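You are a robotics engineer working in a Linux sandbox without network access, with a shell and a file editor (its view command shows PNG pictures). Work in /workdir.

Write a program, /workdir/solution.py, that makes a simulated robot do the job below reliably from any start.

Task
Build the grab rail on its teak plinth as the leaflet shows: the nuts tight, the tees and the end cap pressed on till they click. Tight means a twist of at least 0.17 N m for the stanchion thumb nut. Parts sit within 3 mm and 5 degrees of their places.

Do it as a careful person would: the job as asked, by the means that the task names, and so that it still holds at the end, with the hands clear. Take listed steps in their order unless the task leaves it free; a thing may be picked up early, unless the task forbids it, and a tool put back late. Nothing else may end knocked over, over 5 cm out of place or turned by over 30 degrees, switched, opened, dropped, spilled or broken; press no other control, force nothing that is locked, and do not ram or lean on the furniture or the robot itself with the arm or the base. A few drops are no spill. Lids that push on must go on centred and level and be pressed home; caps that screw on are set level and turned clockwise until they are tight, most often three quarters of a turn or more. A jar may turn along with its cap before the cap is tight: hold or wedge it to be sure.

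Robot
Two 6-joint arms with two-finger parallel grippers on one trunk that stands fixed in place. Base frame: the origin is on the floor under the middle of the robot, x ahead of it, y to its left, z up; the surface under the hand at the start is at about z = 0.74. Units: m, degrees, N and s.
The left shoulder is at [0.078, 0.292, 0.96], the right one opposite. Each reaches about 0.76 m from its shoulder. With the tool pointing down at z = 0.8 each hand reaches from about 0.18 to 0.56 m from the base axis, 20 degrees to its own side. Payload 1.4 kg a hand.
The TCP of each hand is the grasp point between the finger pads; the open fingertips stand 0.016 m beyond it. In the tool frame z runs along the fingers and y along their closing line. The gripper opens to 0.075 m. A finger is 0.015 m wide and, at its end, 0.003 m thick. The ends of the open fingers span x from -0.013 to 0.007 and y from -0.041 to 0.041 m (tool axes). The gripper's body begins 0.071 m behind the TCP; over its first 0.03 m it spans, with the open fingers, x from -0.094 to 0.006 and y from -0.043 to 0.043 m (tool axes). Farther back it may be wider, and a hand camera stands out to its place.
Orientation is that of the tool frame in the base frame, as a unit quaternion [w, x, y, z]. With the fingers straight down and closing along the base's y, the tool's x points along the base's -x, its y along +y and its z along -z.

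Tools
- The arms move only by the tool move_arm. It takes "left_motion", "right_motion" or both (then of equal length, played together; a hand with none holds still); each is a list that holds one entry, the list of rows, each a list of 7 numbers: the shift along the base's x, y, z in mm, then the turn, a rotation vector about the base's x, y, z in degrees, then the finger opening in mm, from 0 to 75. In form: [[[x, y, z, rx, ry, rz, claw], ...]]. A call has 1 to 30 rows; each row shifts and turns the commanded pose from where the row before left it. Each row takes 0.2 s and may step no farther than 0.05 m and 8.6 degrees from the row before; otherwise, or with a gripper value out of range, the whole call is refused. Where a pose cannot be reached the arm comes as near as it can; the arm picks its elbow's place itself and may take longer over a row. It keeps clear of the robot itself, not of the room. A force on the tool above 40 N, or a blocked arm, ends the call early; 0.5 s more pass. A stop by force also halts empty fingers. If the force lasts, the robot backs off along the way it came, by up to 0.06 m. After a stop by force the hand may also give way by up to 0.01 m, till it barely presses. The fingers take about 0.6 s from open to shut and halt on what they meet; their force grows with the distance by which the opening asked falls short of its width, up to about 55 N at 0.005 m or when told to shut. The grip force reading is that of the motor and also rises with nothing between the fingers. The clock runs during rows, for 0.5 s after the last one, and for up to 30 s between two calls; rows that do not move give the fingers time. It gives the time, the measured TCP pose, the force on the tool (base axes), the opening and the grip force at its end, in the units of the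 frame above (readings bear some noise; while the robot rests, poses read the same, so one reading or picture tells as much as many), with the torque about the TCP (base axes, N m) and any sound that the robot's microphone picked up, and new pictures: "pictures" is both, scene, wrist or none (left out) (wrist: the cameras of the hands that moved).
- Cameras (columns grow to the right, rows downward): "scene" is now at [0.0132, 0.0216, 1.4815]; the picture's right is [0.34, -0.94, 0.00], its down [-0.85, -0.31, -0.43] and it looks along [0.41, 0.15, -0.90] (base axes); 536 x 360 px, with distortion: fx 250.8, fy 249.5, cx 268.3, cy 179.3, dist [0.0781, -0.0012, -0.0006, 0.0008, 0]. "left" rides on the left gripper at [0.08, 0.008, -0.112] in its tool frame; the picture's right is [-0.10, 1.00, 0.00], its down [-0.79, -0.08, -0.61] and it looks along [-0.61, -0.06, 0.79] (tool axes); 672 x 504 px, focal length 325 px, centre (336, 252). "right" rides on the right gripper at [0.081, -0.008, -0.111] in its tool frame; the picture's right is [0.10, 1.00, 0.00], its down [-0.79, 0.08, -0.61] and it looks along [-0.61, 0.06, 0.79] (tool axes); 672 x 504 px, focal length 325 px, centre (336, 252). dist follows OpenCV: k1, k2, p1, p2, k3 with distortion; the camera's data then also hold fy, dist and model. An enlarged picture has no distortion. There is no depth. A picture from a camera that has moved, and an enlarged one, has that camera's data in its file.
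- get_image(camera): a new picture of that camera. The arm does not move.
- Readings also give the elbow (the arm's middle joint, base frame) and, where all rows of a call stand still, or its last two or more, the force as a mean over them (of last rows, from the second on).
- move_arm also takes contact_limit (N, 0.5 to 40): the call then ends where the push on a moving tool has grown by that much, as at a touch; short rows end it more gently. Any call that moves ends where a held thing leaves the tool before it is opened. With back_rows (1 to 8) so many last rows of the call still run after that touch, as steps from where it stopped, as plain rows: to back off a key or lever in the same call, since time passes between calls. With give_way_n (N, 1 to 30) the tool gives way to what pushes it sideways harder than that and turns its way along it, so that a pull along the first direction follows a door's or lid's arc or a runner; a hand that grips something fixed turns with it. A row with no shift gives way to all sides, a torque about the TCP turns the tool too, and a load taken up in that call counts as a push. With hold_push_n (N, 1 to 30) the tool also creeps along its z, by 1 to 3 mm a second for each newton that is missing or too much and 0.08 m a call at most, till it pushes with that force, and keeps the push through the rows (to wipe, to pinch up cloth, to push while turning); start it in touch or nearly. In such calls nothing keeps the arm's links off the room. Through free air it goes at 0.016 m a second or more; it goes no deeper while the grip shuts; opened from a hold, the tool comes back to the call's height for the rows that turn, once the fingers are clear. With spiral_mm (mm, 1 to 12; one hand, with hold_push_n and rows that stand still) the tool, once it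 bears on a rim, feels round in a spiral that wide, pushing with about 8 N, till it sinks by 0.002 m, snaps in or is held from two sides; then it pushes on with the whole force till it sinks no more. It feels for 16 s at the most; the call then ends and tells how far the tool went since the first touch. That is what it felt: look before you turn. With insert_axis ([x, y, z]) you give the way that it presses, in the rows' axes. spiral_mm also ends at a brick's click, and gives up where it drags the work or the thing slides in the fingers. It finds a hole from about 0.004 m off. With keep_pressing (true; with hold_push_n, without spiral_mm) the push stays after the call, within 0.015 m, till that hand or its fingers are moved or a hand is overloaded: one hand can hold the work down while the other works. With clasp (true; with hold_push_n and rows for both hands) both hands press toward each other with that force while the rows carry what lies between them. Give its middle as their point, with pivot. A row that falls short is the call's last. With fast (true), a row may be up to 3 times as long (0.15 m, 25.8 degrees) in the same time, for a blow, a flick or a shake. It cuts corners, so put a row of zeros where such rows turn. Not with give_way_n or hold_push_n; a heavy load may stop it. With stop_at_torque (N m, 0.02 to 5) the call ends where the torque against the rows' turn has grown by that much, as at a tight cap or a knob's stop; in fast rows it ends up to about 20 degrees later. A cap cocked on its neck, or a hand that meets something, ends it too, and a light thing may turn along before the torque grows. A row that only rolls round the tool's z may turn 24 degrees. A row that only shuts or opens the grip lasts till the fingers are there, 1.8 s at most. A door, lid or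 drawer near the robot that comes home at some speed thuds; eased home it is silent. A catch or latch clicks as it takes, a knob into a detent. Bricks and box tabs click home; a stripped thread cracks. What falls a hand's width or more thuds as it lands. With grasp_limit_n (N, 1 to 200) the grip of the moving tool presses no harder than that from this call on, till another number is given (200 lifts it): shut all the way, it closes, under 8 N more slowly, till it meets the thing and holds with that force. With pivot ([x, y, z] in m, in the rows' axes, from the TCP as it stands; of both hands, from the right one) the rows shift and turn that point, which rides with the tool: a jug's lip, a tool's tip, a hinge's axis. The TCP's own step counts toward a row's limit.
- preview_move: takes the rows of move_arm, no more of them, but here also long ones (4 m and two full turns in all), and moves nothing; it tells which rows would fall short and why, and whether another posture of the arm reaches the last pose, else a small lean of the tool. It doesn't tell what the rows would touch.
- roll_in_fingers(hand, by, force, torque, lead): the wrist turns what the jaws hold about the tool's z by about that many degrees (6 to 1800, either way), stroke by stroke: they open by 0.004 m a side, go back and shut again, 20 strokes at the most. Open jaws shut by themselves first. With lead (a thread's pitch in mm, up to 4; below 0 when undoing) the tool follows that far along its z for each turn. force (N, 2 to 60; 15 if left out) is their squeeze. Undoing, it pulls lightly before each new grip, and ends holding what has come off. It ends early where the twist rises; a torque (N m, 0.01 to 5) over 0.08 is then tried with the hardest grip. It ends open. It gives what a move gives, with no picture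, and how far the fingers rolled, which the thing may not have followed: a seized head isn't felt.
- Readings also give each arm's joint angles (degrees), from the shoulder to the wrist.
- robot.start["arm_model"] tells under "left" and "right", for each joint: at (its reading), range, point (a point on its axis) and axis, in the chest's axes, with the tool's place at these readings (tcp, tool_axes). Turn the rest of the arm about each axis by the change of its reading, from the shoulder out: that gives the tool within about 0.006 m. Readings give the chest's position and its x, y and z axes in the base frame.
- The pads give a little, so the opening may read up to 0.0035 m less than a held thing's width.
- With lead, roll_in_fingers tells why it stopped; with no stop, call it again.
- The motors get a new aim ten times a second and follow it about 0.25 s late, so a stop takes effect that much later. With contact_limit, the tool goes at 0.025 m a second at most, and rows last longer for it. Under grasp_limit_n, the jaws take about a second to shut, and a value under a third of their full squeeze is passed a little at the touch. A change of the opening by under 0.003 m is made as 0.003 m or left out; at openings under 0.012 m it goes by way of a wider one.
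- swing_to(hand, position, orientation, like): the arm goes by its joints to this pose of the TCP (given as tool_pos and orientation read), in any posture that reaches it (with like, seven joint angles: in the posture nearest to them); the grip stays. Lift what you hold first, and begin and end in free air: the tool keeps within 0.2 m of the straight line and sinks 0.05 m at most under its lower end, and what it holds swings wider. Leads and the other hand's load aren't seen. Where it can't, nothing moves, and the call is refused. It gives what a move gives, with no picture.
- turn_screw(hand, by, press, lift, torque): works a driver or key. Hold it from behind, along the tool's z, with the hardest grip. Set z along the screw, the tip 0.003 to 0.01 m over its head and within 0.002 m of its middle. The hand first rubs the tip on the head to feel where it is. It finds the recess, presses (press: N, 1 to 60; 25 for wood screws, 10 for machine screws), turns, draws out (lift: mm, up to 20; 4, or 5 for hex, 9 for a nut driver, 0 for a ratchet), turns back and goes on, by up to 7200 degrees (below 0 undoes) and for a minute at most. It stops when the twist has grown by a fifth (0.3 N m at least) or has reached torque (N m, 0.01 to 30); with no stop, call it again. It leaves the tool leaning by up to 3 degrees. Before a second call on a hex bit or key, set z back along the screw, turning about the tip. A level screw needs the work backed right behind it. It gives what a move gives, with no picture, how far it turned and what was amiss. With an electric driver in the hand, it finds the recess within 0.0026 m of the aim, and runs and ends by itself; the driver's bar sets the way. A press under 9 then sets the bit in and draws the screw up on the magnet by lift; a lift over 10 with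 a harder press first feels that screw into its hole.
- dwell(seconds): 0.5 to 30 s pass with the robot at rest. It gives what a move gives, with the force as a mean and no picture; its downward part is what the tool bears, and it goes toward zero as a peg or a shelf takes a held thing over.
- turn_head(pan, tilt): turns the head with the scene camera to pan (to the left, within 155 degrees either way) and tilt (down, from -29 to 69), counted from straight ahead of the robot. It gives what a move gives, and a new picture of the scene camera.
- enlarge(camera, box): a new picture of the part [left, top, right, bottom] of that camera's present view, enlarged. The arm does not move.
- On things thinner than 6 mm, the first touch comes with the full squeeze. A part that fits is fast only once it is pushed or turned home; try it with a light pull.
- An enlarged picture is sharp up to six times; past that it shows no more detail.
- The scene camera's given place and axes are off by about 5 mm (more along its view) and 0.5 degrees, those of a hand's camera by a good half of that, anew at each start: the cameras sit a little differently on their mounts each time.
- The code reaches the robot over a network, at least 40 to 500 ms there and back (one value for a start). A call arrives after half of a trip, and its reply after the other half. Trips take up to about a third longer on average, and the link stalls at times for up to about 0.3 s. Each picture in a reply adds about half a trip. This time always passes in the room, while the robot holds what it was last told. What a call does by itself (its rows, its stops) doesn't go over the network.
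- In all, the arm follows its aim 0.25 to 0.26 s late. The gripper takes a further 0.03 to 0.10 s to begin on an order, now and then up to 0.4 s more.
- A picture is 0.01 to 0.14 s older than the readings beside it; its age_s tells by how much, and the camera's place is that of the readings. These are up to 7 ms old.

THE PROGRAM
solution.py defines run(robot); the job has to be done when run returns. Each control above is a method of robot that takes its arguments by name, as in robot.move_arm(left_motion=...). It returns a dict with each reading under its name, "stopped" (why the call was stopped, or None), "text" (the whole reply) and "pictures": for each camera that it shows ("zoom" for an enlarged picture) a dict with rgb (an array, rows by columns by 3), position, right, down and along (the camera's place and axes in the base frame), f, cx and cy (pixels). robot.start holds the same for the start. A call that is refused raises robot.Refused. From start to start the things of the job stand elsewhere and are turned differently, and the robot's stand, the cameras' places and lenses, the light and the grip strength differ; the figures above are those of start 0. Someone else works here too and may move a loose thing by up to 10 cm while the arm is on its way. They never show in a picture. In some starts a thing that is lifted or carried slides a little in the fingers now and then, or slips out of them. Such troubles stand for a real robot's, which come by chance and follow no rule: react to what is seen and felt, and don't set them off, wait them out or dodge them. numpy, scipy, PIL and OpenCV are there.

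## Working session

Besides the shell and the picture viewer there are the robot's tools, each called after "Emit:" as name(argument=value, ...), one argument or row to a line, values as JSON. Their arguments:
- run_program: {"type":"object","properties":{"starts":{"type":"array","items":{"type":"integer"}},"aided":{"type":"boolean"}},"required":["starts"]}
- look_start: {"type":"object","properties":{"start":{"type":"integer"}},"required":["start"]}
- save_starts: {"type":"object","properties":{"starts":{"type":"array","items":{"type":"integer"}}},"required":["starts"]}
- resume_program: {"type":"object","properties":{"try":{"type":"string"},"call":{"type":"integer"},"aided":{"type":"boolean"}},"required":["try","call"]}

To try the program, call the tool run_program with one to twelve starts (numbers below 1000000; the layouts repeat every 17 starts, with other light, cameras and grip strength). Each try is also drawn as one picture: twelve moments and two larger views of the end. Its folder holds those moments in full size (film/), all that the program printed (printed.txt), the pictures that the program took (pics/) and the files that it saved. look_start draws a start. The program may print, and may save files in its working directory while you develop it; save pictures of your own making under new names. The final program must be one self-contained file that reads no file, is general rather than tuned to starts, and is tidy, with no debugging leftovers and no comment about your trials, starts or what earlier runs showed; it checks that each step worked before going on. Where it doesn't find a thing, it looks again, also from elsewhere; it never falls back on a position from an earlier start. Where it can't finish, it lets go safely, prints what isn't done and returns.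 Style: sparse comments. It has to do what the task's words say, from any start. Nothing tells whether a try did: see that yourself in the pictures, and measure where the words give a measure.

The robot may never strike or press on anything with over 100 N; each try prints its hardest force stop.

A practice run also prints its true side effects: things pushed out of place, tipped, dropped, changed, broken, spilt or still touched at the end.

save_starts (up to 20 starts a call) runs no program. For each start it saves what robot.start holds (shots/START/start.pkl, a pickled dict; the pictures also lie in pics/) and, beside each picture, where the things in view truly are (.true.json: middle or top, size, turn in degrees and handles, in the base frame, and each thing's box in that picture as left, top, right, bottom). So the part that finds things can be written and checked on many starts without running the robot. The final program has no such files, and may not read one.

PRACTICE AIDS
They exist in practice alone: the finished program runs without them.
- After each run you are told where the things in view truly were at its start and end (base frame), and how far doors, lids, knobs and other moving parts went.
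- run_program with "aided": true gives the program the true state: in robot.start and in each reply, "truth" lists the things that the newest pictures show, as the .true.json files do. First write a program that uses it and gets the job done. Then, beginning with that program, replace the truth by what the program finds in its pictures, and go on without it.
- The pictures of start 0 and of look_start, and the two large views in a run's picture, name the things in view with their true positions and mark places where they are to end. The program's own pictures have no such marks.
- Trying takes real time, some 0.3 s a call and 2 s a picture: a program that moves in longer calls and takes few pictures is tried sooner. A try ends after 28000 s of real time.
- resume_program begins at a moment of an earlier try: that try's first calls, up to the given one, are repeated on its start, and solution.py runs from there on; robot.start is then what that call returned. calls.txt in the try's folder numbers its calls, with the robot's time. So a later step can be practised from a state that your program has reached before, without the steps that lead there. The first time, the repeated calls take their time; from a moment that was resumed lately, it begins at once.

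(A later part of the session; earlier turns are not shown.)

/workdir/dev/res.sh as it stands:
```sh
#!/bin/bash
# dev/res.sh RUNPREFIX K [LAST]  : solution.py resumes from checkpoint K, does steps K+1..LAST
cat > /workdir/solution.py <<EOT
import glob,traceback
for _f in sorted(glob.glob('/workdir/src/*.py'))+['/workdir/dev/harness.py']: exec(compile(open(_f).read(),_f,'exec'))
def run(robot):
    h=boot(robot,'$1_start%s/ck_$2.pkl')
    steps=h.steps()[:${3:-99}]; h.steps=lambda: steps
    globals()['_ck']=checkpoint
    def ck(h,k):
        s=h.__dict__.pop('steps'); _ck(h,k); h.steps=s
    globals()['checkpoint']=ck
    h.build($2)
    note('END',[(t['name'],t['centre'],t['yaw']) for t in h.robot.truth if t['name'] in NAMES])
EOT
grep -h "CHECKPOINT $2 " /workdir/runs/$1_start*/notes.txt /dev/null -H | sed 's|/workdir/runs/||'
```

```bash
cd /workdir; dev/res.sh 077 12; cat src/g_hands.py
```

```text
077_start214/notes.txt:[506 1086s] CHECKPOINT 12 506
077_start310/notes.txt:[737 1380s] CHECKPOINT 12 737
077_start312/notes.txt:[699 1446s] CHECKPOINT 12 699
077_start315/notes.txt:[700 1490s] CHECKPOINT 12 700
077_start316/notes.txt:[518 1076s] CHECKPOINT 12 518
077_start323/notes.txt:[570 1382s] CHECKPOINT 12 570
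077_start324/notes.txt:[554 1280s] CHECKPOINT 12 554
077_start325/notes.txt:[695 1407s] CHECKPOINT 12 695
077_start329/notes.txt:[700 1363s] CHECKPOINT 12 700
077_start331/notes.txt:[521 1026s] CHECKPOINT 12 521
077_start339/notes.txt:[669 1338s] CHECKPOINT 12 669


# ---------------------------------------------------------------- moving things

REACH = 0.715
PARK = np.array([0, -55, 138, 8, 90, 0]) * DEG


class Move:
    """An arm and a grasp that take a thing to a place."""

    def __init__(self, arm, grasp, place):
        self.arm, self.grasp, self.place = arm, grasp, place


def awkward(q):
    """The cost of a wrist that is wound far round, of a stretched arm, and of one that is folded so that its elbow stands out."""
    elbow = q[..., 2] / DEG
    return (q[..., 5] / 3) ** 2 + (np.maximum(elbow - 135, 0) / 20) ** 2 + (np.maximum(EASY + 8 - elbow, 0) / 8) ** 2


def drawn_back(T, distance):
    return T @ shift(z=-distance)


class Hands(Body):
    def __init__(self, robot):
        super().__init__(robot)
        self.world = World(self.arms)
        self.sight, self.retrying = Sight(self, self.world), False

    def wake(self):
        """Folds both arms out of the scene camera's view; a hand that stands out to the side is lifted in over the stair rail."""
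        for arm in self.arms:
            high = np.array([0, -35, 80, 0, 90, 0]) * DEG
            over = [arm.q + np.array([0, -18, 0, -25, 0, 0]) * DEG, np.r_[arm.q[0], high[1:]], high] if arm.q[0] < -10 * DEG else []
            self.follow(arm, over + [PARK])
            self.regain_step(arm)

    def travel(self, arm, q):
        for _ in range(2):
            if not arm.in_step:
                self.regain_step(arm)
            self.follow(arm, self.world.route(arm, q), rest=1)
            note('   travel', arm.name, arm.load and arm.load.name, (arm.middle() - q) / DEG, q / DEG)
            if np.abs(arm.middle() - q).max() < 3 * DEG:
                break
            arm.in_step = False

    def park(self, arm, fold=0):
        q = PARK + np.array([0, 0, 0, fold, 0, 0]) * DEG
        if np.abs(arm.q - q).max() > 3 * DEG and not arm.busy and not (arm.load and arm.load.name == 'tube'):
            self.travel(arm, q)

    def lines(self, goals, length):
        """Joint paths on which the tools go straight, by at most that many mm a row."""
        moves = {arm: gap(arm.tool(), T) for arm, T in goals.items()}
        count = max(math.ceil(max(norm(d[:3]) / (length * MM), norm(d[3:]) / (5 * DEG), 1)) for d in moves.values())
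        paths = {arm: arm.solve(np.array([moved(arm.tool(), d * k / count) for k in range(1, count + 1)])) for arm, d in moves.items()}
        for arm, path in paths.items():
            if arm.room(path).min() < 0.5:
                raise Failed(f'the {arm.name} arm cannot reach')
        return paths

    def glide(self, arm, T, length=15):
        self.play({arm: arm.lead(self.lines({arm: T}, length)[arm])})

    def run_up(self, arm, T, way, again=False):
        """Comes to a pose along a way, with each joint on the side of its play on which going on will keep it.

        Done again, it makes up for the lag that the joints have shown so far."""
        q, behind = arm.solve(np.array([T, shift(*(-8 * MM * way)) @ T]))
        if arm.room(np.array([q, behind])).min() < 0.5:
            raise Failed(f'the {arm.name} arm cannot reach')
        if self.world.clearance(arm, q, None, [(shape, B, 0) for shape, B, _ in self.world.obstacles(arm)], most=0)[0] < -3 * MM:
            raise Failed(f'no room for the {arm.name} hand')
        if not again:
            arm.sides, arm.lag, arm.run_ups = np.where(np.abs(q - behind) > 0.02 * DEG, np.sign(q - behind), 1), np.zeros(6), 0
        run = arm.sides * np.maximum(np.abs(q - behind), 0.6 * DEG)
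        aim, back = arm.aims(q, arm.sides) + arm.lag, arm.aims(q - run, -arm.sides) + arm.lag
        first = np.linspace(arm.aim, back, 2 + int(norm(gap(arm.tool(), T)[:3]) / (12 * MM)))[1:]
        self.play({arm: np.vstack([first, back, aim - np.outer([0.9, 0.65, 0.4, 0.2, 0.07, 0], run)])})
        arm.motion, arm.run_ups = arm.sides.copy(), arm.run_ups + 1
        arm.lag = arm.lag + (q - arm.middle()) / (arm.run_ups + 0.4)
        lag_log(arm, 0)
        note('   run', arm.run_ups, gap(T, arm.tool())[:3] / MM, np.round((q - arm.middle()) * arm.sides / DEG * 100))

    def advance(self, arm, T, length=4):
        """Goes on after a run-up."""
        path, start = self.lines({arm: T}, length)[arm], arm.middle()
        path = np.vstack([path[:-1], (np.vstack([start, path])[-2] + 2 * path[-1]) / 3, path[-1]])
        aims = arm.aims(path, np.sign(path[-1] - start)) + arm.lag
        self.play({arm: np.where(np.abs(path[-1] - start) > 0.3 * DEG, aims, arm.aim + path - start)})

    def strain(self, arm, T, force):
        """The aims at which the arm's soft joints press with a force, and without a twist, where the tool stands at T."""
        q = arm.solve(T)
        give = arm.jacobian(q, T[:3, 3])[:3].T @ force / STIFFNESS
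        return arm.aims(q, np.clip(give / DEAD_BAND, -1, 1)) + give

    def set_claw(self, arm, opening, squeeze=200):
        arm.claw = opening
        self.play({arm: arm.aim[None]}, grasp_limit_n=squeeze)

    def rise(self, arm, height, along=EZ):
        """Lifts the hand, tipping it where the wrist has no more room."""
        q = arm.solve(shift(*(height * along)) @ arm.tool())
        if arm.room(q) > 1:
            self.glide(arm, shift(*(height * along)) @ arm.tool(), 12)
        elif not np.isnan(q).any():
            self.follow(arm, [np.clip(q, arm.limits[0] + 2 * DEG, arm.limits[1] - 2 * DEG)], length=12)
        else:
            self.follow(arm, [arm.middle() - np.array([0, height / 0.6, 0, 0, 0, 0])], length=12)

    def take_view(self, arm, views, obstacles):
        """Goes to the cheapest of the views (cost, target, tool orientation, height in the picture, distance) that it can."""
        for bend, (_, target, R, height, distance) in itertools.product((EASY, STRETCHED), sorted(views, key=lambda view: view[0])):
            sight = arm.mount[:3, :3] @ np.array([0, -height, 1]) / math.hypot(height, 1)
            T = shift(*(target - R[:3, :3] @ (arm.mount[:3, 3] + distance * sight))) @ R
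            q = arm.solve(T)
            if T[2, 3] > TABLE + 0.11 and arm.room(q, bend) > 7 and self.world.clearance(arm, q, arm.claw, obstacles)[0] > 22 * MM:
                self.travel(arm, q)
                return True
        return False

    def overlook(self, arm, target, swing=0, pitch=5, lean=0):
        """Turns a hand's camera on a point from a quarter of a metre off, with the hand swung, pitched and leant about so far."""
        self.park(self.other(arm))
        bearing = heading(target - arm.points[0])
        views = [(2 * (1 - ease) + abs(tip) / 20 + abs(distance - 0.25) * 10, target,
                  turn(EZ, bearing + swing * ease) @ turn(EX, lean * ease) @ pointing(EY, pitch + tip), 0.38, distance)
                 for ease, tip, distance in itertools.product((1, 0.7, 0.4, 0), (0, -12, 12, -24, 24), (0.25, 0.22, 0.28))]
        return self.take_view(arm, views, self.world.obstacles(arm))

    def calibrate(self, arm):
        """Looks at the plinth from several sides to learn where the arm truly is."""
        side = 1 if arm is self.left else -1
        for swing, pitch, lean in ((0, 5, 0), (60, 5, 0), (25, 30, -20), (-60, 5, 0), (-10, 15, 25)):
            if self.overlook(arm, apply(self.world.plinth.pose, (0, side * 30 * MM, PLINTH_TOP * MM)), side * swing, pitch, side * lean):
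                view = self.look(arm)
                self.sight.fingers(arm, view)
                self.sight.plinth(arm, view, 35 * MM)
        if self.sight.calibrator.views[arm] < 3:
            raise Failed(f'the {arm.name} hand does not find the plinth')

    def within_reach(self, thing):
        """A thing's pose, drawn in if it seems to lie beyond the longest reach: so far out, places are known less well."""
        way = min((thing.middle - arm.points[0] for arm in self.arms), key=norm) * (1, 1, 0)
        return shift(*way * min(0, REACH / norm(way) - 1)) @ thing.pose

    def reaching(self, arm, T):
        """A tool pose, drawn in by a few mm if the arm is too short for it."""
        way = arm.points[0] - T[:3, 3]
        poses = np.array([shift(*way / norm(way) * k * MM) @ T for k in range(9)])
        return poses[np.argmax(arm.room(arm.solve(poses)) > 1.5)]

    def moves(self, thing, start, places, arms, need=1, lift=30 * MM * EZ, lean=70, level=False, accept=None):
        """The best move of a thing from a pose to one of the places (pose, cost), where the tool may lean so far; or None.

        At need 1 the arm may be stretched; at need 2 it may also pass closer by what stands about."""
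        found = grasps(thing.kind, start)
        if not found or not places:
            return None
        tools, costs = np.array([grasp.tool for grasp in found]), np.array([grasp.cost for grasp in found])
        above = np.array([drawn_back(grasp.tool, grasp.over + 14 * MM) for grasp in found])
        ends, prices = np.array([T for T, _ in places]), np.array([cost for _, cost in places])
        fair = ends[:, 2, :3] @ tools[:, :3, 2].T < -math.cos(lean * DEG)
        if level:
            fair &= np.abs(ends[:, 2, :3] @ tools[:, :3, 1].T) < np.abs(tools[:, :3, 1] @ start[2, :3]) + 0.1
        start = shift(z=max(0, TABLE - lowest(thing.shape, start))) @ start
        up, bend, options, poses = shift(z=4 * MM), STRETCHED if need else EASY, [], {}
        for arm in (arm for arm in arms if not arm.busy):
            taking = arm.solve(np.stack([up @ start @ tools, start @ above, shift(z=22 * MM) @ start @ tools], -3))
            ease = arm.room(taking, bend).min(-1)
            p, g = np.nonzero(fair & (ease > 2))
            if len(g):
                T = ends[p] @ tools[g]
                giving = arm.solve(np.stack([up @ T, drawn_back(T, 30 * MM), shift(*lift) @ T], -3))
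                room = arm.room(giving, bend - 2 * (not need)).min(-1)
                cost = costs[g] + prices[p] + (10 / np.maximum(room, 1)) ** 1.5 + (8 / ease[g]) ** 1.5 + awkward(giving[:, 0]) + awkward(taking[g, 0])
                options += [(cost[k], arm, g[k], p[k], taking[g[k]], giving[k]) for k in np.flatnonzero(room > 4)]
                poses[arm] = self.world.obstacles(arm, [thing], not self.other(arm).busy, need > 1)
        options.sort(key=lambda option: option[0])
        known, accepted = {}, {}

        def clearance(arm, q, opening=None):
            """From all things; with no opening, from the fixtures."""
            key = arm, opening, np.round(q[0] / (0.7 * DEG)).tobytes()
            if key not in known:
                known[key] = min(self.world.clearance(arm, q, opening, poses[arm], most=8 * MM) if opening else self.world.from_fixtures(arm, q))
            return known[key]

        for margin, play, berth in ((5.5, 15, 15), (5.5, 15, 0), (3.5, 15, 0), (2, 15, 0), (1.5, 8, 0)):
            for _, arm, g, p, taking, giving in options:
                grasp = found[g]
                grasp.opening = min(75, grasp.width + play)
                if berth and min(clearance(arm, taking), clearance(arm, giving)) < berth * MM:
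                    continue
                if clearance(arm, taking, grasp.opening) < margin * MM:
                    continue
                if clearance(arm, giving, grasp.width + 8) < min(margin, 4) * MM:
                    continue
                if accept and p not in accepted:
                    accepted[p] = accept(settled(thing.kind, places[p][0]))
                if accepted.get(p, True):
                    return Move(arm, grasp, places[p][0])
        return None

    def approach(self, arm, thing, grasp):
        """Brings the open hand over a thing and measures it; False if it is not where it was thought to be."""
        self.park(self.other(arm))
        obstacles = self.world.obstacles(arm)
        T = thing.pose @ grasp.tool
        arm.claw = max(grasp.opening, 50)
        views = [arm.solve(drawn_back(T, grasp.over + distance * MM)) for distance in (58, 43, 28, 14)]
        views = [q for q in views if arm.room(q, EASY) > 2] or [q for q in views if arm.room(q) > 2]
        if not views:
            raise Failed(f'no place from which to look at the {thing.name}')
        self.travel(arm, views[int(np.argmax(self.world.clearance(arm, views, arm.claw, obstacles, most=20 * MM)))])
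        before = thing.pose
        if not self.sight.loose(self.look_at(arm, thing, 28 * MM), thing, 22 * MM, anyhow=True):
            raise Missing(f'the {thing.name} is not where it was')
        T = self.reaching(arm, thing.pose @ grasp.tool)
        change, q = gap(before @ grasp.tool, thing.pose @ grasp.tool), arm.solve(np.array([T, drawn_back(T, grasp.over + 8 * MM)]))
        return norm(change[:3]) < 6 * MM and norm(change[3:]) < 6 * DEG and arm.room(q).min() > 1

    def pick(self, arm, thing, grasp):
        """Pinches a thing that the hand has approached, and lifts it a little."""
        arm.claw = grasp.opening
        T, over, thing.origin = self.reaching(arm, thing.pose @ grasp.tool), grasp.over, thing.pose
        self.run_up(arm, drawn_back(T, over), T[:3, 2])
        for _ in range(3):
            if not self.sight.loose(self.look_at(arm, thing), thing, 6 * MM):
                raise Missing(f'the {thing.name} is not where it was')
            T = self.reaching(arm, thing.pose @ grasp.tool)
            miss = norm(gap(arm.tool(), drawn_back(T, over))[:3])
            if miss > 2 * MM:
                self.run_up(arm, drawn_back(T, over), T[:3, 2], again=True)
            if miss < 5 * MM:
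                break
        self.advance(arm, T, 5)
        note('pick', thing.name, gap(T, arm.tool())[:3] / MM, arm.force, arm.q / DEG)
        for limit in (2, 3):
            if norm(gap(arm.tool(), T)[:3]) > limit * MM:
                self.run_up(arm, T, T[:3, 2], again=True)
                note('pick again', gap(T, arm.tool())[:3] / MM, arm.force)
        if norm(gap(arm.tool(), T)[:3]) > 4 * MM:
            raise Failed(f'the fingers do not get round the {thing.name}')
        self.close_on(arm, thing, grasp)
        self.rise(arm, 22 * MM)
        self.check_load(arm)

    def close_on(self, arm, thing, grasp):
        self.set_claw(arm, 0, thing.kind.squeeze)
        if abs(arm.width + 1 - grasp.width) > 4:
            raise Missing(f'the fingers did not close on the {thing.name}')
        grip = inv(arm.tool()) @ thing.pose
        grip[1, 3] = inv(grasp.tool)[1, 3]
        arm.load, arm.way_out, arm.weight, arm.weight_at = thing, EZ, thing.kind.weight, apply(grip, thing.shape.middle)
        thing.grip, thing.seat, thing.share = grip, None, 0.8

    def pinch_seated(self, thing, arms, way, lean=70):
        """Pinches a mounted thing where it sits, with the joints set to go on along a way; gives the arm."""
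        move = self.moves(thing, thing.pose, [(thing.pose, 0)], arms, lift=10 * MM * EZ, lean=lean)
        if not move:
            raise Failed(f'the {thing.name} is out of reach')
        arm, grasp = move.arm, move.grasp
        self.park(self.other(arm))
        arm.claw = grasp.opening
        self.travel(arm, arm.solve(drawn_back(thing.pose @ grasp.tool, 45 * MM)))
        self.measure(arm)
        self.glide(arm, thing.pose @ grasp.tool, 8)
        for again in (False, True):
            self.run_up(arm, thing.pose @ grasp.tool, self.world.plinth.pose[:3, :3] @ way, again)
        self.close_on(arm, thing, grasp)
        return arm

    def check_load(self, arm):
        if not self.holds(arm):
            raise Missing(f'the {arm.load.name} has left the fingers')

    def holds(self, arm):
        return arm.load is not None and arm.width > arm.load.kind.pinches[0][2] - 6

    def release(self, arm, extra=9):
        thing, tool = arm.load, arm.tool()
        thing.pose, arm.load = tool @ thing.grip, None
        self.set_claw(arm, min(75, arm.width + extra + 1))

    def measure(self, arm, load=True):
        """Sees the plinth, and the thing in the hand, with that hand's camera."""
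        view = self.look(arm)
        if not self.sight.plinth(arm, view):
            raise Missing('the plinth is not where it was')
        if arm.load:
            self.check_load(arm)
            if load and not self.sight.held(arm, self.look_at(arm, arm.load) if arm.load.shape.radius < SMALL else view):
                raise Missing(f'the {arm.load.name} is not in the fingers as it should be')
        return view

    def seated(self, arm, thing, heights, way=EZ):
        """Measures the plinth and a thing on it, which may stand at these heights (mm) off its seat; gives its pose there, or None."""
        view = self.measure(arm)
        return self.sight.seated(self.look_at(arm, thing) if thing.shape.radius < SMALL else view, thing, np.outer(heights, way))

    def tool_for(self, arm, seat, offset=(0, 0, 0)):
        """The tool pose that puts its load at a seat on the plinth, shifted by an offset in mm."""
        return self.world.plinth.pose @ shift(*np.multiply(offset, MM)) @ seat @ inv(arm.load.grip)

    def line_up(self, arm, seat, way, distance, points, measure=None, within=1.0 * MM):
        """Brings the held thing to a distance (mm) from its seat, back along a way, with its points in line with their places."""
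        for attempt in range(4):
            self.run_up(arm, self.tool_for(arm, seat, way * distance), -self.world.plinth.pose[:3, :3] @ way, attempt > 0)
            (measure or self.measure)(arm)
            error = apply(inv(self.world.plinth.pose) @ arm.load.pose, points) - apply(seat, points)
            note('line_up', attempt, error.ravel() / MM, gap(inv(self.world.plinth.pose) @ arm.load.pose, seat)[3:] / DEG)
            if np.linalg.norm(error - np.outer(error @ way, way), axis=1).max() < within * (1 + attempt / 3):
                break

    def height_over(self, arm, seat, way=EZ):
        self.world.settle()
        return ((inv(self.world.plinth.pose) @ arm.load.pose)[:3, 3] - seat[:3, 3]) @ way / MM

    def wiggle(self, arm, T, way, radius, pivot=None, push=0.0):
        """Moves the tool round a pose in a spiral, pushing against a way with so many N; about a pivot, the radius is an angle."""
        u = np.cross(way, EX if abs(way[0]) < 0.7 else EZ)
        s = np.linspace(0, 1, 26)
        ring = radius * np.sqrt(s) * np.exp(1j * 2 * math.pi * 3.2 * np.sqrt(s))
        offsets = [z.real * u + z.imag * np.cross(way, u) for z in (*ring, ring[-1] / 2, 0j)]
        moves = [shift(*offset) if pivot is None else pose(pivot, rot(offset)) @ pose(-pivot) for offset in offsets]
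        give = arm.jacobian(arm.q, T[:3, 3])[:3].T @ way * -push / STIFFNESS
        self.play({arm: arm.lead(arm.solve(np.array(moves) @ T)) + arm.lag + give})
```

```bash
cd /workdir; cat src/h_work.py src/m_run.py; cat dev/harness.py dev/full.py
```

```text
# ---------------------------------------------------------------- fetching and placing

class Work(Hands):
    def survey(self):
        """Looks over the table with both arms folded away; if things are missing, again with the hands held otherwise."""
        world = self.world
        for fold, pan in ((0, 0), (-45, 8)):
            for arm in self.arms:
                self.park(arm, fold)
            found = Survey(*scene_views(self.robot, pan, TILES), world)
            note('survey', [(thing.name, *(thing.middle / MM).round().astype(int).tolist()) for thing in found.things if thing.seat is None], found.corner / MM)
            plinth, mounted, self.plinth_from_head = found.things[0], world.mounted(), found.things[0].middle
            for thing in found.things:
                thing.pose = shift(*world.skew) @ thing.pose
            if not world.things or norm((plinth.middle - world.plinth.middle)[:2]) > 14 * MM:
                self.sight.calibrator.forget_place(plinth.pose, 6 if world.things else 3, 1)
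            else:
                plinth = world.plinth
            world.things = ([plinth] + mounted + [arm.load for arm in self.arms if arm.load]
                            + [thing for thing in found.things[1:] if thing.seat is None])
            world.corner, world.clutter = found.corner + world.skew[:2], found.clutter
            if all(len(world.all(name)) == looks[0] for name, looks in LOOKS.items()):
                break

    def attempt(self, step, *what, tries=6):
        """Does a step; after trouble, frees the hands, looks round and does it anew."""
        for done in range(tries):
            self.retrying = done > 0
            try:
                if done:
                    self.recover()
                return step(*what)
            except Exception as trouble:
                note_trouble(self, step, trouble)
                self.world.upset = True
                if done == tries - 1:
                    raise
                print(f'Trying again, for {trouble}.')

    def recover(self):
        free = [arm for arm in self.arms if not arm.busy]
        for arm in free:
            if not arm.in_step:
                self.regain_step(arm)
            if not self.holds(arm):
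                arm.load = None
                self.set_claw(arm, min(75, max(arm.claw, arm.width + 10)))
            with contextlib.suppress(Failed):
                if arm.tool()[2, 3] < TABLE + 0.17:
                    self.rise(arm, 42 * MM, arm.way_out) if arm.load else self.withdraw(arm)
            arm.way_out = EZ
        # The tube is too long to be folded away with an arm.
        if not self.right.busy and not any(arm.load and arm.load.name == 'tube' for arm in free):
            self.survey()
        for arm in free:
            if arm.load:
                self.put_away(arm)

    def spots(self, thing, toward):
        """Free places, on the table or the plinth, at which a thing may be put down: (pose, cost)."""
        world, reach = self.world, thing.shape.radius
        grid = [(x, y, TABLE) for x in np.arange(0.27, 0.6, 0.025) for y in world.corner[1] - np.arange(0.04, 0.8, 0.025)
                if min(x - world.corner[0], world.corner[1] - y) > reach + 15 * MM]
        points = np.vstack([grid, apply(world.plinth.pose, box((-20, 0, 20), (-20, 0, 20), (PLINTH_TOP,)))])
        free = np.full(len(points), np.inf)
        for shape, T, _ in world.obstacles(self.left, [thing], alone=True):
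            for height in (4 * MM, 20 * MM):
                distance = np.min([solid.distance(apply(inv(T), points + height * EZ)) for solid in shape.solids[:1 if shape is PLINTH else None]], 0)
                free = np.minimum(free, np.where((points[:, 2] > TABLE) & (shape is PLINTH), np.inf, distance))
        way = np.linalg.norm(points - thing.middle, axis=1) + np.linalg.norm(points - toward, axis=1)
        edge = np.minimum(points[:, 0] - world.corner[0], world.corner[1] - points[:, 1])
        cost = way / 0.2 + 0.04 / np.maximum(free - reach, MM) + (0.09 / edge) ** 2
        chosen = []
        for k in np.argsort(cost):
            if free[k] > reach + 12 * MM and all(norm(points[k] - points[i]) > 45 * MM for i in chosen):
                chosen.append(k)
        return [(points[k], cost[k]) for k in chosen[:16]]

    def put_down_places(self, thing, spots, rests, tipped=False):
        """Places (pose, cost) at these spots; a thing that is set down a little tipped rights itself."""
        places, tips = [], [(FLAT, 0)] + [(turn(axis, side * 12), 2.0) for axis in (EX, EY) for side in SIDES] * tipped
        for (point, cost), (rest, period), (tip, more) in itertools.product(spots, rests, tips):
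            angles = range(0, 360, 20 if period or tipped else 60)
            places += [(T, cost + more) for T in laid(thing.shape, shift(z=-lowest(thing.shape, tip @ rest)) @ tip @ rest, point, angles)]
        return places

    def plan(self, thing, final, toward):
        """The next move toward the one that final(pose, need) gives, and whether it is that one itself."""
        start, rests, spots = self.within_reach(thing), thing.kind.rests, functools.cache(lambda: self.spots(thing, toward))

        def relay(start, rest, accept=None):
            for first in range(0, len(spots()), 4):
                places = self.put_down_places(thing, spots()[first:first + 4], [rest], rest is not resting(thing.kind, start))
                if move := self.moves(thing, start, places, self.arms, need, level=True, accept=accept):
                    return move

        def handy(T):
            return relay(T, rests[-1], lambda T: final(T, need))

        now = resting(thing.kind, start)
        between = rests[1] if now is rests[0] and len(rests) > 2 else now
        for need in range(3):
            if move := final(start, need):
                return move, True
            if move := handy(start) or relay(start, between, handy) or between is not now and relay(start, now, lambda T: relay(T, between)):
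                return move, False
        raise Failed(f'no way to take the {thing.name} to its place')

    def fetch(self, thing, final, toward, take=True):
        """Takes a thing into the hand as final asks, or only readies it: it is put elsewhere where one grasp will not do."""
        for _ in range(7):
            for _ in range(3):
                move, direct = self.plan(thing, final, toward)
                if direct and not take:
                    return move
                if self.approach(move.arm, thing, move.grasp):
                    break
            self.pick(move.arm, thing, move.grasp)
            if direct:
                return move
            self.put_down(move.arm, move.place)
        raise Failed(f'the {thing.name} could not be taken up as it has to be')

    def put_down(self, arm, place):
        thing = arm.load
        self.travel(arm, arm.solve(shift(z=22 * MM) @ place @ inv(thing.grip)))
        self.check_load(arm)
        T = place @ inv(thing.grip)
        self.run_up(arm, shift(z=6 * MM) @ T, -EZ)
        self.advance(arm, shift(z=-2 * MM) @ T, 2)
        self.release(arm)
        thing.pose = settled(thing.kind, pose((*thing.pose[:2, 3], place[2, 3]), place[:3, :3]))
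        self.withdraw(arm)

    def put_away(self, arm):
        """Lays down what a hand holds, in whatever way it may sit in the fingers."""
        thing = arm.load
        self.sight.held(arm, self.look_at(arm, thing))
        obstacles = self.world.obstacles(arm)
        places = self.put_down_places(thing, self.spots(thing, thing.middle), thing.kind.rests, True) + [(thing.origin, 6)]
        if thing.name in ('tube', 'grip'):
            x, _, z = inv(thing.grip)[:3, 2]
            places += [(T @ turn(EY, -heading((-z, -x))), cost) for T, cost in places]
        tools = np.array([T @ inv(thing.grip) for T, _ in places])
        q = arm.solve(np.stack([shift(z=4 * MM) @ tools, shift(z=25 * MM) @ tools], 1))
        for k in np.argsort([cost for _, cost in places] + 6 * tools[:, 2, 2] + 20 / np.maximum(arm.room(q).min(-1), 1)):
            if arm.room(q[k]).min() > 3 and self.world.clearance(arm, q[k], arm.width + 10, obstacles).min() > 2 * MM:
                self.travel(arm, q[k, 1])
                try:
                    self.play({arm: arm.lead(self.lines({arm: shift(z=-6 * MM) @ tools[k]}, 3)[arm])}, contact_limit=6)
                except Stopped:
                    pass
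                self.release(arm)
                self.regain_step(arm)
                self.withdraw(arm)
                return self.survey()
        raise Failed(f'no place to lay the {thing.name} down')

    def withdraw(self, arm, distance=40 * MM):
        """Draws a hand back along its fingers, or more upward and aside where the robot's body or the stair is in the way."""
        back = -arm.tool()[:3, 2]
        ways = [way / norm(way) for way in (back, back + EZ, EZ, EZ + EX / 2, EZ + EX, EZ - EY / 2, EZ - EY)]
        room = self.world.from_fixtures(arm, arm.solve(np.array([shift(*distance * way) @ arm.tool() for way in ways])))
        self.rise(arm, distance, ways[np.argmax(np.minimum(room, 8 * MM))])

    def bring(self, name, seats, way, distance, leans, arms=None, take=True):
        """Fetches the handiest loose thing of a sort and holds it some way (mm) off one of the seats; gives the arm and that seat.

        leans: how far the tool may lean there, by choice and at need."""
        world = self.world
        loose = [thing for thing in world.all(name) if thing.seat is None]
        if not loose:
            raise Missing(f'no {name} is to be seen')
        side, goal = np.sign(seats[0][1, 3]), (world.plinth.pose @ seats[0])[:3, 3]
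        thing = max(loose, key=lambda thing: side * thing.middle[1] + (norm(thing.middle - goal) < 50 * MM))

        def final(start, need):
            places = [(world.plinth.pose @ seat, 0) for seat in seats]
            return self.moves(thing, start, places, arms or self.arms, need, world.plinth.pose[:3, :3] @ way * distance * MM, leans[need > 0])

        move = self.fetch(thing, final, goal, take)
        seat = min(seats, key=lambda T: norm(gap(world.plinth.pose @ T, move.place)))
        if take:
            self.travel(move.arm, move.arm.solve(self.tool_for(move.arm, seat, way * distance)))
            move.arm.way_out = world.plinth.pose[:3, :3] @ way
        return move.arm, seat

    def enter(self, arm, seat, way, drop, depth, points):
        """Brings the held thing onto what it meets that far (mm) from its seat, and makes sure that it has gone on by depth."""
        self.heard = ''
        self.measure(arm)
        for _ in range(5):
            self.line_up(arm, seat, way, drop + 4, points)
            self.advance(arm, self.tool_for(arm, seat, way * (drop - depth - 2)), 2.5)
            self.measure(arm, load=False)
            note('ENTRY', arm.load.name, drop, '%.1f' % self.height_over(arm, seat, way), arm.force)
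            if self.height_over(arm, seat, way) < drop - 0.7 * depth:
                return
            self.wiggle(arm, self.tool_for(arm, seat, way * (drop - depth)), way, 4.5 * MM)
            self.sight.calibrator.loosen(2, 1)
            self.measure(arm, load=False)
            note('WIGGLE', '%.1f' % self.height_over(arm, seat, way), arm.force)
            if self.height_over(arm, seat, way) < drop - 0.5 * depth:
                return
            self.rise(arm, 14 * MM, way)
            self.measure(arm)
        raise Failed(f'the {arm.load.name} does not go on')

    def clicked(self):
        return 'snap' in self.heard or 'click' in self.heard

    def press(self, pushes):
        """Pushes each hand, where it stands at a pose, with a growing share of a force (N) till something clicks."""
        last = {arm: arm.aim for arm in pushes}
        try:
            for share in np.linspace(0.25, 1, 7):
                self.play({arm: np.linspace(arm.aim, self.strain(arm, T, share * force), 5)[[1, 2, 3, 4, 4]] for arm, (T, force) in pushes.items()})
                note('press', '%.2f' % share, [(arm.force, gap(T, arm.tool()) / UNITS) for arm, (T, _) in pushes.items()], self.heard)
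                if self.clicked():
                    break
        finally:
            self.play({arm: np.linspace(arm.aim, last[arm], 8)[1:] for arm in pushes})

    def press_home(self, arm, seat, way, force, backing=()):
        """Presses the held thing on against a way. It is let go whatever happens, for it may sit fast."""
        name = arm.load.name
        try:
            self.advance(arm, self.tool_for(arm, seat, way * 4), 2.5)
            self.press(dict([(arm, (self.tool_for(arm, seat, way * 2), self.world.plinth.pose[:3, :3] @ way * -force)), *backing]))
        finally:
            self.let_go(arm, seat)
        if not self.clicked():
            raise Failed(f'the {name} does not click')

    def is_home(self, name, seat):
        return self.clicked() and any(thing.name == name and norm(gap(thing.seat, seat)[:3]) < MM for thing in self.world.mounted())

    def let_go(self, arm, seat):
        thing = arm.load
        self.release(arm)
        thing.seat = seat
        self.sight.calibrator.loosen(2, 1)
        self.withdraw(arm)

    def leave(self, arm, seat, heights=(0,)):
        """Lets go of a thing at its seat, draws back and measures how it sits."""
        thing = arm.load
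        self.let_go(arm, seat)
        for _ in range(3):
            T = self.seated(arm, thing, heights)
            note('LEFT', thing.name, T is not None and gap(seat, T) / UNITS)
            if T is not None:
                return thing
            self.rise(arm, 20 * MM)
        thing.seat = None
        raise Missing(f'the {thing.name} is not at its place')

    def adopt(self, name, seat, heights=(0,), way=EZ):
        """After trouble, looks whether a thing has got to its seat all the same; gives that thing, or None."""
        world, arm = self.world, self.left if seat[1, 3] > 0 else self.right
        if not self.retrying:
            return None
        thing, arm.claw = Thing(name, world.plinth.pose @ seat), 75
        if not self.overlook(arm, thing.middle):
            return None
        near = [other for other in world.all(name) if norm(other.middle - thing.middle) < 25 * MM]
        world.things, thing.seat = [other for other in world.things if other not in near], seat
        T = self.seated(arm, thing, heights, way)
        note('ADOPT', name, T is not None and gap(seat, T) / UNITS)
        if T is None:
            world.things += [other for other in near if other.seat is None]
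            return None
        thing.seat = shift(*way * (gap(seat, T)[:3] @ way) * (len(heights) > 1)) @ seat
        world.things.append(thing)
        world.settle()
        return thing


# ---------------------------------------------------------------- the whole job

class Job(Rail):
    def steps(self):
        sides = {1: 'left', -1: 'right'}
        return ([('finding the parts', self.begin), ('making room', self.make_room)]
                + [(f'the {sides[side]} {name}', self.lay, name, side) for name in ('pad', 'stanchion') for side in SIDES]
                + [(f'nut {k + 1}', self.fasten, stud) for k, stud in enumerate(box((50, -50), (100, -100), (0,))[[0, 2, 1, 3]])]
                + [(f'the {sides[side]} tee', self.set_tee, side) for side in SIDES]
                + [('the grip and the tube', self.thread_tube), ('the end cap', self.set_cap), ('centring the grip', self.finish)])

    def begin(self):
        self.survey()
        for arm in self.arms:
            self.calibrate(arm)
        self.world.skew = (self.world.plinth.middle - self.plinth_from_head) * (1, 1, 0)
        self.survey()

    def give_up(self):
        """Lays down what the hands hold and takes them away."""
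        for step, *what in [(self.free_grip,)] * self.right.busy + [(self.recover,)] * 2 + [(self.park, arm) for arm in self.arms]:
            try:
                step(*what)
            except Exception as trouble:
                print('While letting go:', trouble)

    def build(self, first=0):
        steps = self.steps()
        for k, (name, *step) in enumerate(steps[first:], first):
            try:
                self.attempt(*step)
            except Exception as trouble:
                print(f'Stopped at {name}: {trouble}. Not done:', ', '.join(step[0] for step in steps[k:]))
                return self.give_up()
            checkpoint(self, k + 1)
        print('The grab rail is built.')


def run(robot):
    job = Job(robot)
    job.wake()
    job.build()
# dev only: loaded after the sources; truth-based survey, notes, fit pictures, checkpoints
import pickle,os,time,json,traceback
from PIL import Image
np.set_printoptions(precision=1,suppress=True,linewidth=200)
NAMES={'teak plinth':'plinth','stanchion pad':'pad','rail stanchion':'stanchion','stanchion thumb nut':'nut','tee fitting':'tee','rail end cap':'cap','leather grip':'grip','grab rail tube':'tube','tube rest':'rest','grab rail leaflet':'leaflet'}
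def truth_pose(t):
    n=NAMES[t['name']]; c=np.array(t['centre']); sh=KINDS[n].shape
    if n in('tube','grip'): R=turn(EZ,t['yaw']+180)
    elif n=='tee' and t['tilt']>45: R=turn(EZ,t['yaw']-90)@turn(EY,90)
    else: R=turn(EZ,wrap(t['yaw']+90,180))
    return pose(c-R[:3,:3]@sh.middle,R[:3,:3])
class Spy:
    def __init__(s,r): s.r=r; s.start=r.start; s.Refused=r.Refused; s.n=0; s.t=0; s.truth=[]; s.texts=[]
    def __getattr__(s,k):
        f=getattr(s.r,k)
        def g(**a):
            r=f(**a); s.n+=1; s.t=r.get('time',s.t); s.truth=r.get('truth',s.truth); s.last=r
            extra=[l for l in r['text'].split('\n') if l and not l.startswith(('time','left_','right_','left joints allow','right joints allow','chest','head','picture','stops so far','hardest press'))]
            if extra and k not in('get_image','enlarge'): note('REPLY',k,' | '.join(extra)[:300],'@',[f.name for f in traceback.extract_stack()[-6:-2]] if 'reach' in r['text'] else '')
            if k in('move_arm','swing_to'):
                for n in('left','right'):
                    if n+'_motion' in a or a.get('hand')==n: print(s.n,n[0],r[n+'_joint angles'],r[n+'_tool_pos'],r[n+'_ft_force'],r[n+'_width'],'ROWS',len(a.get(n+'_motion',[[]])[0]),a.get(n+'_motion') if r.get('stopped') or 'reach' in r['text'] else '',file=MOVES,flush=True)
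            return r
        return g
MOVES=open('moves.txt','w')
SPY=None; LOG=open('notes.txt','w')
ALL=open('all.txt','w')
def note(*a):
    for f in (ALL,) if a[0].startswith('   ') else (ALL,LOG): print(f'[{SPY.n} {SPY.t:.0f}s]',*a,file=f,flush=True)
_Fit=Fit; os.makedirs('fits',exist_ok=True); _last=[None,None,0]
class Fit(_Fit):
    def __init__(s,view,frame,parts,spread,reaches,blockers=()):
        super().__init__(view,frame,parts,spread,reaches,blockers)
        if _last[0] is not view: _last[0]=view; _last[1]=view.rgb.astype(np.uint8).copy(); _last[2]=SPY.n
        uv=view.project(apply(s.seen,s.points)); e=s.errors(s.x)
        for p,ee,ww in zip(uv,e,s.weight):
            cv2.circle(_last[1],tuple((p*16).astype(int)),16,(0,255,0) if ww>.3 and abs(ee)<2*s.scale else (255,0,255),-1,cv2.LINE_AA,4)
        Image.fromarray(_last[1]).save(f'fits/{_last[2]:04d}.jpg',quality=88)
        name=[k.name for k in KINDS.values() if k.shape is parts[0][0]]
        note('   fit',*name,'share %.2f n %.0f'%(s.share,s.count),s.x[:3]/MM,s.x[3:]/DEG)
def truth_survey(h):
    r=h.robot.turn_head(pan=5,tilt=58); T={}
    for t in h.robot.start.get('truth',[])+r['truth']: T[t['name'],tuple(np.round(t['centre'],2))]=t
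    h.world.things=[Thing(NAMES[t['name']],truth_pose(t)) for t in T.values() if t['name'] in NAMES]
    for t in T.values():
        if t['name'].startswith(('teal','blue')):
            c=np.array(t['centre'])[:2]-(.085*t['name'].startswith('blue'),0); h.world.corner=c-(.07,-.813)
            h.world.clutter=[Shape([Solid(box((c[0]/MM-35,c[0]/MM+205),(c[1]/MM-88,c[1]/MM+88),(740,778)))])]
    if not h.world.all('rest'): h.world.things.append(Thing('rest',h.world.all('grip')[0].pose@shift(-.029,0,-.029)))
    if not h.world.all('leaflet'): h.world.things.append(Thing('leaflet',h.world.all('rest')[0].pose@shift(.2,.04,0)))
    note('things',[t.name for t in h.world.things],h.world.corner*1e3)
    h.sight.calibrator.forget_place(h.world.plinth.pose,8,1)
def checkpoint(h,name):
    robot,h.robot=h.robot,None
    import copyreg
    ids={id(v):k for k,v in globals().items() if isinstance(v,(Shape,type))}; ids.update({id(v):'KINDS:'+k for k,v in KINDS.items()})
    class P(pickle.Pickler):
        def persistent_id(s,o): return ids.get(id(o))
    P(open(f'ck_{name}.pkl','wb')).dump((SPY.n,h)); h.robot=robot; note('CHECKPOINT',name,SPY.n)
def restore(path,robot):
    class U(pickle.Unpickler):
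        def persistent_load(s,k): return KINDS[k[6:]] if k.startswith('KINDS:') else globals()[k]
    n,h=U(open(path,'rb')).load(); h.robot=robot; robot.n=n; return h
def nearest_truth(thing):
    c=[t for t in SPY.truth if NAMES.get(t['name'])==thing.name]
    return min(c,key=lambda t:norm(t['centre']-thing.middle)) if c else None
_measure=Hands.measure
def _m(h,arm,*a,**k):
    v=_measure(h,arm,*a,**k); P=nearest_truth(h.world.plinth)
    if P:
        ep=h.world.plinth.middle-P['centre']; t=arm.load and nearest_truth(arm.load)
        if t: e=arm.load.middle-t['centre']; note('   TRUTH',arm.name,arm.load.name,'rel',(e-ep)/MM,'plinth',ep/MM,'yaw %.0f'%heading(-arm.tool()[:3,0]))
    return v
Hands.measure=_m
def nut_truth(n):
    t=nearest_truth(n); return t and ('%.1f'%((t['centre'][2]-TABLE)/MM),t['yaw'])
def resurvey(h):
    for a in h.arms: h.park(a)
    r=h.robot.turn_head(pan=5,tilt=58); w=h.world; keep=[t for t in w.things if t.seat is not None or t.name=='plinth']
    new=[Thing(NAMES[t['name']],truth_pose(t)) for t in r['truth'] if t['name'] in NAMES]
    new=[t for t in new if not any(k.name==t.name and norm(k.middle-t.middle)<(.2 if t.name=='plinth' else .015) for k in keep)]
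    for n in('rest','leaflet'):
        if not any(t.name==n for t in new): new+=w.all(n)
    w.things=keep+new; note('things',[t.name for t in new])
LAG=open('lag.txt','w')
def lag_log(arm,k): print(arm.name[0],arm.load.name if arm.load else '-',arm.run_ups,*np.round(np.r_[arm.q/DEG,arm.sides,(arm.aim-arm.q)/DEG],3),file=LAG,flush=True)
def boot(robot,pattern):
    global SPY
    SPY=robot=Spy(robot); s=os.getcwd().split('start')[-1]
    return restore('/workdir/runs/'+pattern%s,robot)
def rel_truth(h,thing):
    t=nearest_truth(thing); P=nearest_truth(h.world.plinth)
    return t and P and ((np.array(t['centre'])-P['centre'])/MM,t['yaw'],t.get('tilt'))
_restore=restore
def restore(path,robot):
    h=_restore(path,robot)
    for a in h.arms: a.__dict__.setdefault('busy',False)
    for t in h.world.all('tee'):
        if t.seat is not None: t.seat[2,3]=RAIL_HEIGHT*MM
    return h

_restore2=restore
def restore(path,robot):
    h=_restore2(path,robot); h.sight.__dict__.setdefault('sights',[EX,EZ]); [a.__dict__.setdefault('weight',0.) for a in h.arms]; return h

def staged(h,steps):
    try:
        for name,f in steps: f(); checkpoint(h,name)
    except BaseException:
        checkpoint(h,'fail'); raise

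import traceback
def note_trouble(h,step,e):
    tb=traceback.extract_tb(e.__traceback__)
    note('TROUBLE',step.__name__,type(e).__name__,e,'@','>'.join(f.name for f in tb[1:]), tb[-1].lineno if not isinstance(e,Failed) else '')
_restore3=restore
def restore(path,robot):
    h=_restore3(path,robot); [a.__dict__.setdefault('way_out',EZ) for a in h.arms]
    for t in h.world.things: t.kind=KINDS[t.name]; t.shape=t.kind.shape
    return h
_restore4=restore
def restore(path,robot):
    h=_restore4(path,robot)
    for a in h.arms:
        if not hasattr(a,'lens'): a.lens=View(pickle.load(open('/workdir/shots/0/start.pkl','rb'))['pictures'][a.name])
    return h
def record_zooms():
    _look=Body.look_at
    def look(h,arm,thing=None,*a):
        v=_look(h,arm,thing,*a)
        if thing is not None and thing.shape.radius<SMALL:
            h.world.settle(); h.target=thing; checkpoint(h,'z%d'%SPY.n); d=dict(vars(v)); d['rgb']=d['rgb'].astype(np.uint8)
            pickle.dump((arm.name,thing.pose,d,[d],nearest_truth(thing),nearest_truth(h.world.plinth)),open('z%d.pkl'%SPY.n,'wb'))
        return v
    Body.look_at=look
_restore5=restore
def restore(path,robot):
    h=_restore5(path,robot); h.world.__dict__.setdefault('skew',np.zeros(3)); return h
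_restore6=restore
def restore(path,robot):
    h=_restore6(path,robot); [a.__dict__.setdefault('weight_at',np.zeros(3)) for a in h.arms]; return h
_restore7=restore
def restore(path,robot):
    h=_restore7(path,robot); [a.__dict__.setdefault('drift',np.zeros(6)) for a in h.arms]; return h
_restore8=restore
def restore(path,robot):
    h=_restore8(path,robot); h.__dict__.setdefault('retrying',False); return h
_restore9=restore
def restore(path,robot):
    h=_restore9(path,robot); h.__dict__.setdefault('stretched',17); h.world.__dict__.setdefault('upset',False)
    for t in h.world.things: t.__dict__.setdefault('origin',t.pose)
    return h
import glob,traceback
for _f in sorted(glob.glob('/workdir/src/*.py'))+['/workdir/dev/harness.py']: exec(compile(open(_f).read(),_f,'exec'))
def run(robot):
    global SPY
    SPY=robot=Spy(robot); h=Job(robot)
    h.wake(); h.build()
    note('END',[(t['name'],t['centre'],t['yaw']) for t in robot.truth if t['name'] in NAMES])
```

Emit:
resume_program(
  try="077_start316",
  call=518,
  aided=true,
)

```text
start 316: the program ran to its end; ended at 1627 s after 297 calls; force stops 0; side effects: none; picture: runs/078_start316/film.png
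truly, at the start (base frame, m): teak plinth middle [0.394, 0.134, 0.763], turned -91.0 degrees; stanchion pad middle [0.392, 0.329, 0.744], turned -88.0 degrees; rail stanchion middle [0.369, 0.39, 0.773], turned -92.0 degrees; stanchion pad middle [0.425, -0.058, 0.744], turned -103.0 degrees; rail stanchion middle [0.376, -0.137, 0.773], turned -95.0 degrees; leather grip middle [0.599, 0.144, 0.769], turned -178.0 degrees; grab rail tube middle [0.541, 0.15, 0.764], turned -178.0 degrees; tee fitting middle [0.645, 0.377, 0.755], turned -53.0 degrees; tee fitting middle [0.526, -0.175, 0.755], turned 11.0 degrees; stanchion thumb nut middle [0.399, 0.448, 0.747], turned -4.0 degrees; stanchion thumb nut middle [0.502, 0.381, 0.747], turned -79.0 degrees; stanchion thumb nut middle [0.424, -0.196, 0.747], turned -18.0 degrees; stanchion thumb nut middle [0.586, -0.173, 0.747], turned -60.0 degrees; rail end cap middle [0.597, -0.099, 0.753], turned 55.0 degrees; teal vinyl pleat middle [0.34, -0.318, 0.756], turned 0.0 degrees; blue vinyl bolster middle [0.425, -0.318, 0.759], turned 0.0 degrees
truly, at the end (base frame, m): teak plinth middle [0.415, 0.132, 0.763], turned -102.0 degrees; stanchion pad middle [0.437, 0.229, 0.767], turned -102.0 degrees; rail stanchion middle [0.437, 0.229, 0.804], turned -102.0 degrees; stanchion pad middle [0.394, 0.033, 0.767], turned -102.0 degrees; rail stanchion middle [0.393, 0.034, 0.804], turned -103.0 degrees; leather grip middle [0.415, 0.131, 0.85], turned 170.0 degrees; grab rail tube middle [0.416, 0.135, 0.851], turned 167.0 degrees; tee fitting middle [0.437, 0.229, 0.842], turned 77.0 degrees; tee fitting middle [0.393, 0.034, 0.842], turned 79.0 degrees; stanchion thumb nut middle [0.486, 0.219, 0.782], turned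 -44.0 degrees; stanchion thumb nut middle [0.388, 0.24, 0.782], turned -120.0 degrees; stanchion thumb nut middle [0.443, 0.023, 0.782], turned -79.0 degrees; stanchion thumb nut middle [0.345, 0.045, 0.782], turned -44.0 degrees; rail end cap middle [0.385, -0.001, 0.851], turned -13.0 degrees; teal vinyl pleat middle [0.34, -0.318, 0.756], turned 0.0 degrees; blue vinyl bolster middle [0.425, -0.318, 0.759], turned 0.0 degrees
Trying again, for the tube is not where it was.
Trying again, for the tube is not where it was.
The grab rail is built.
```

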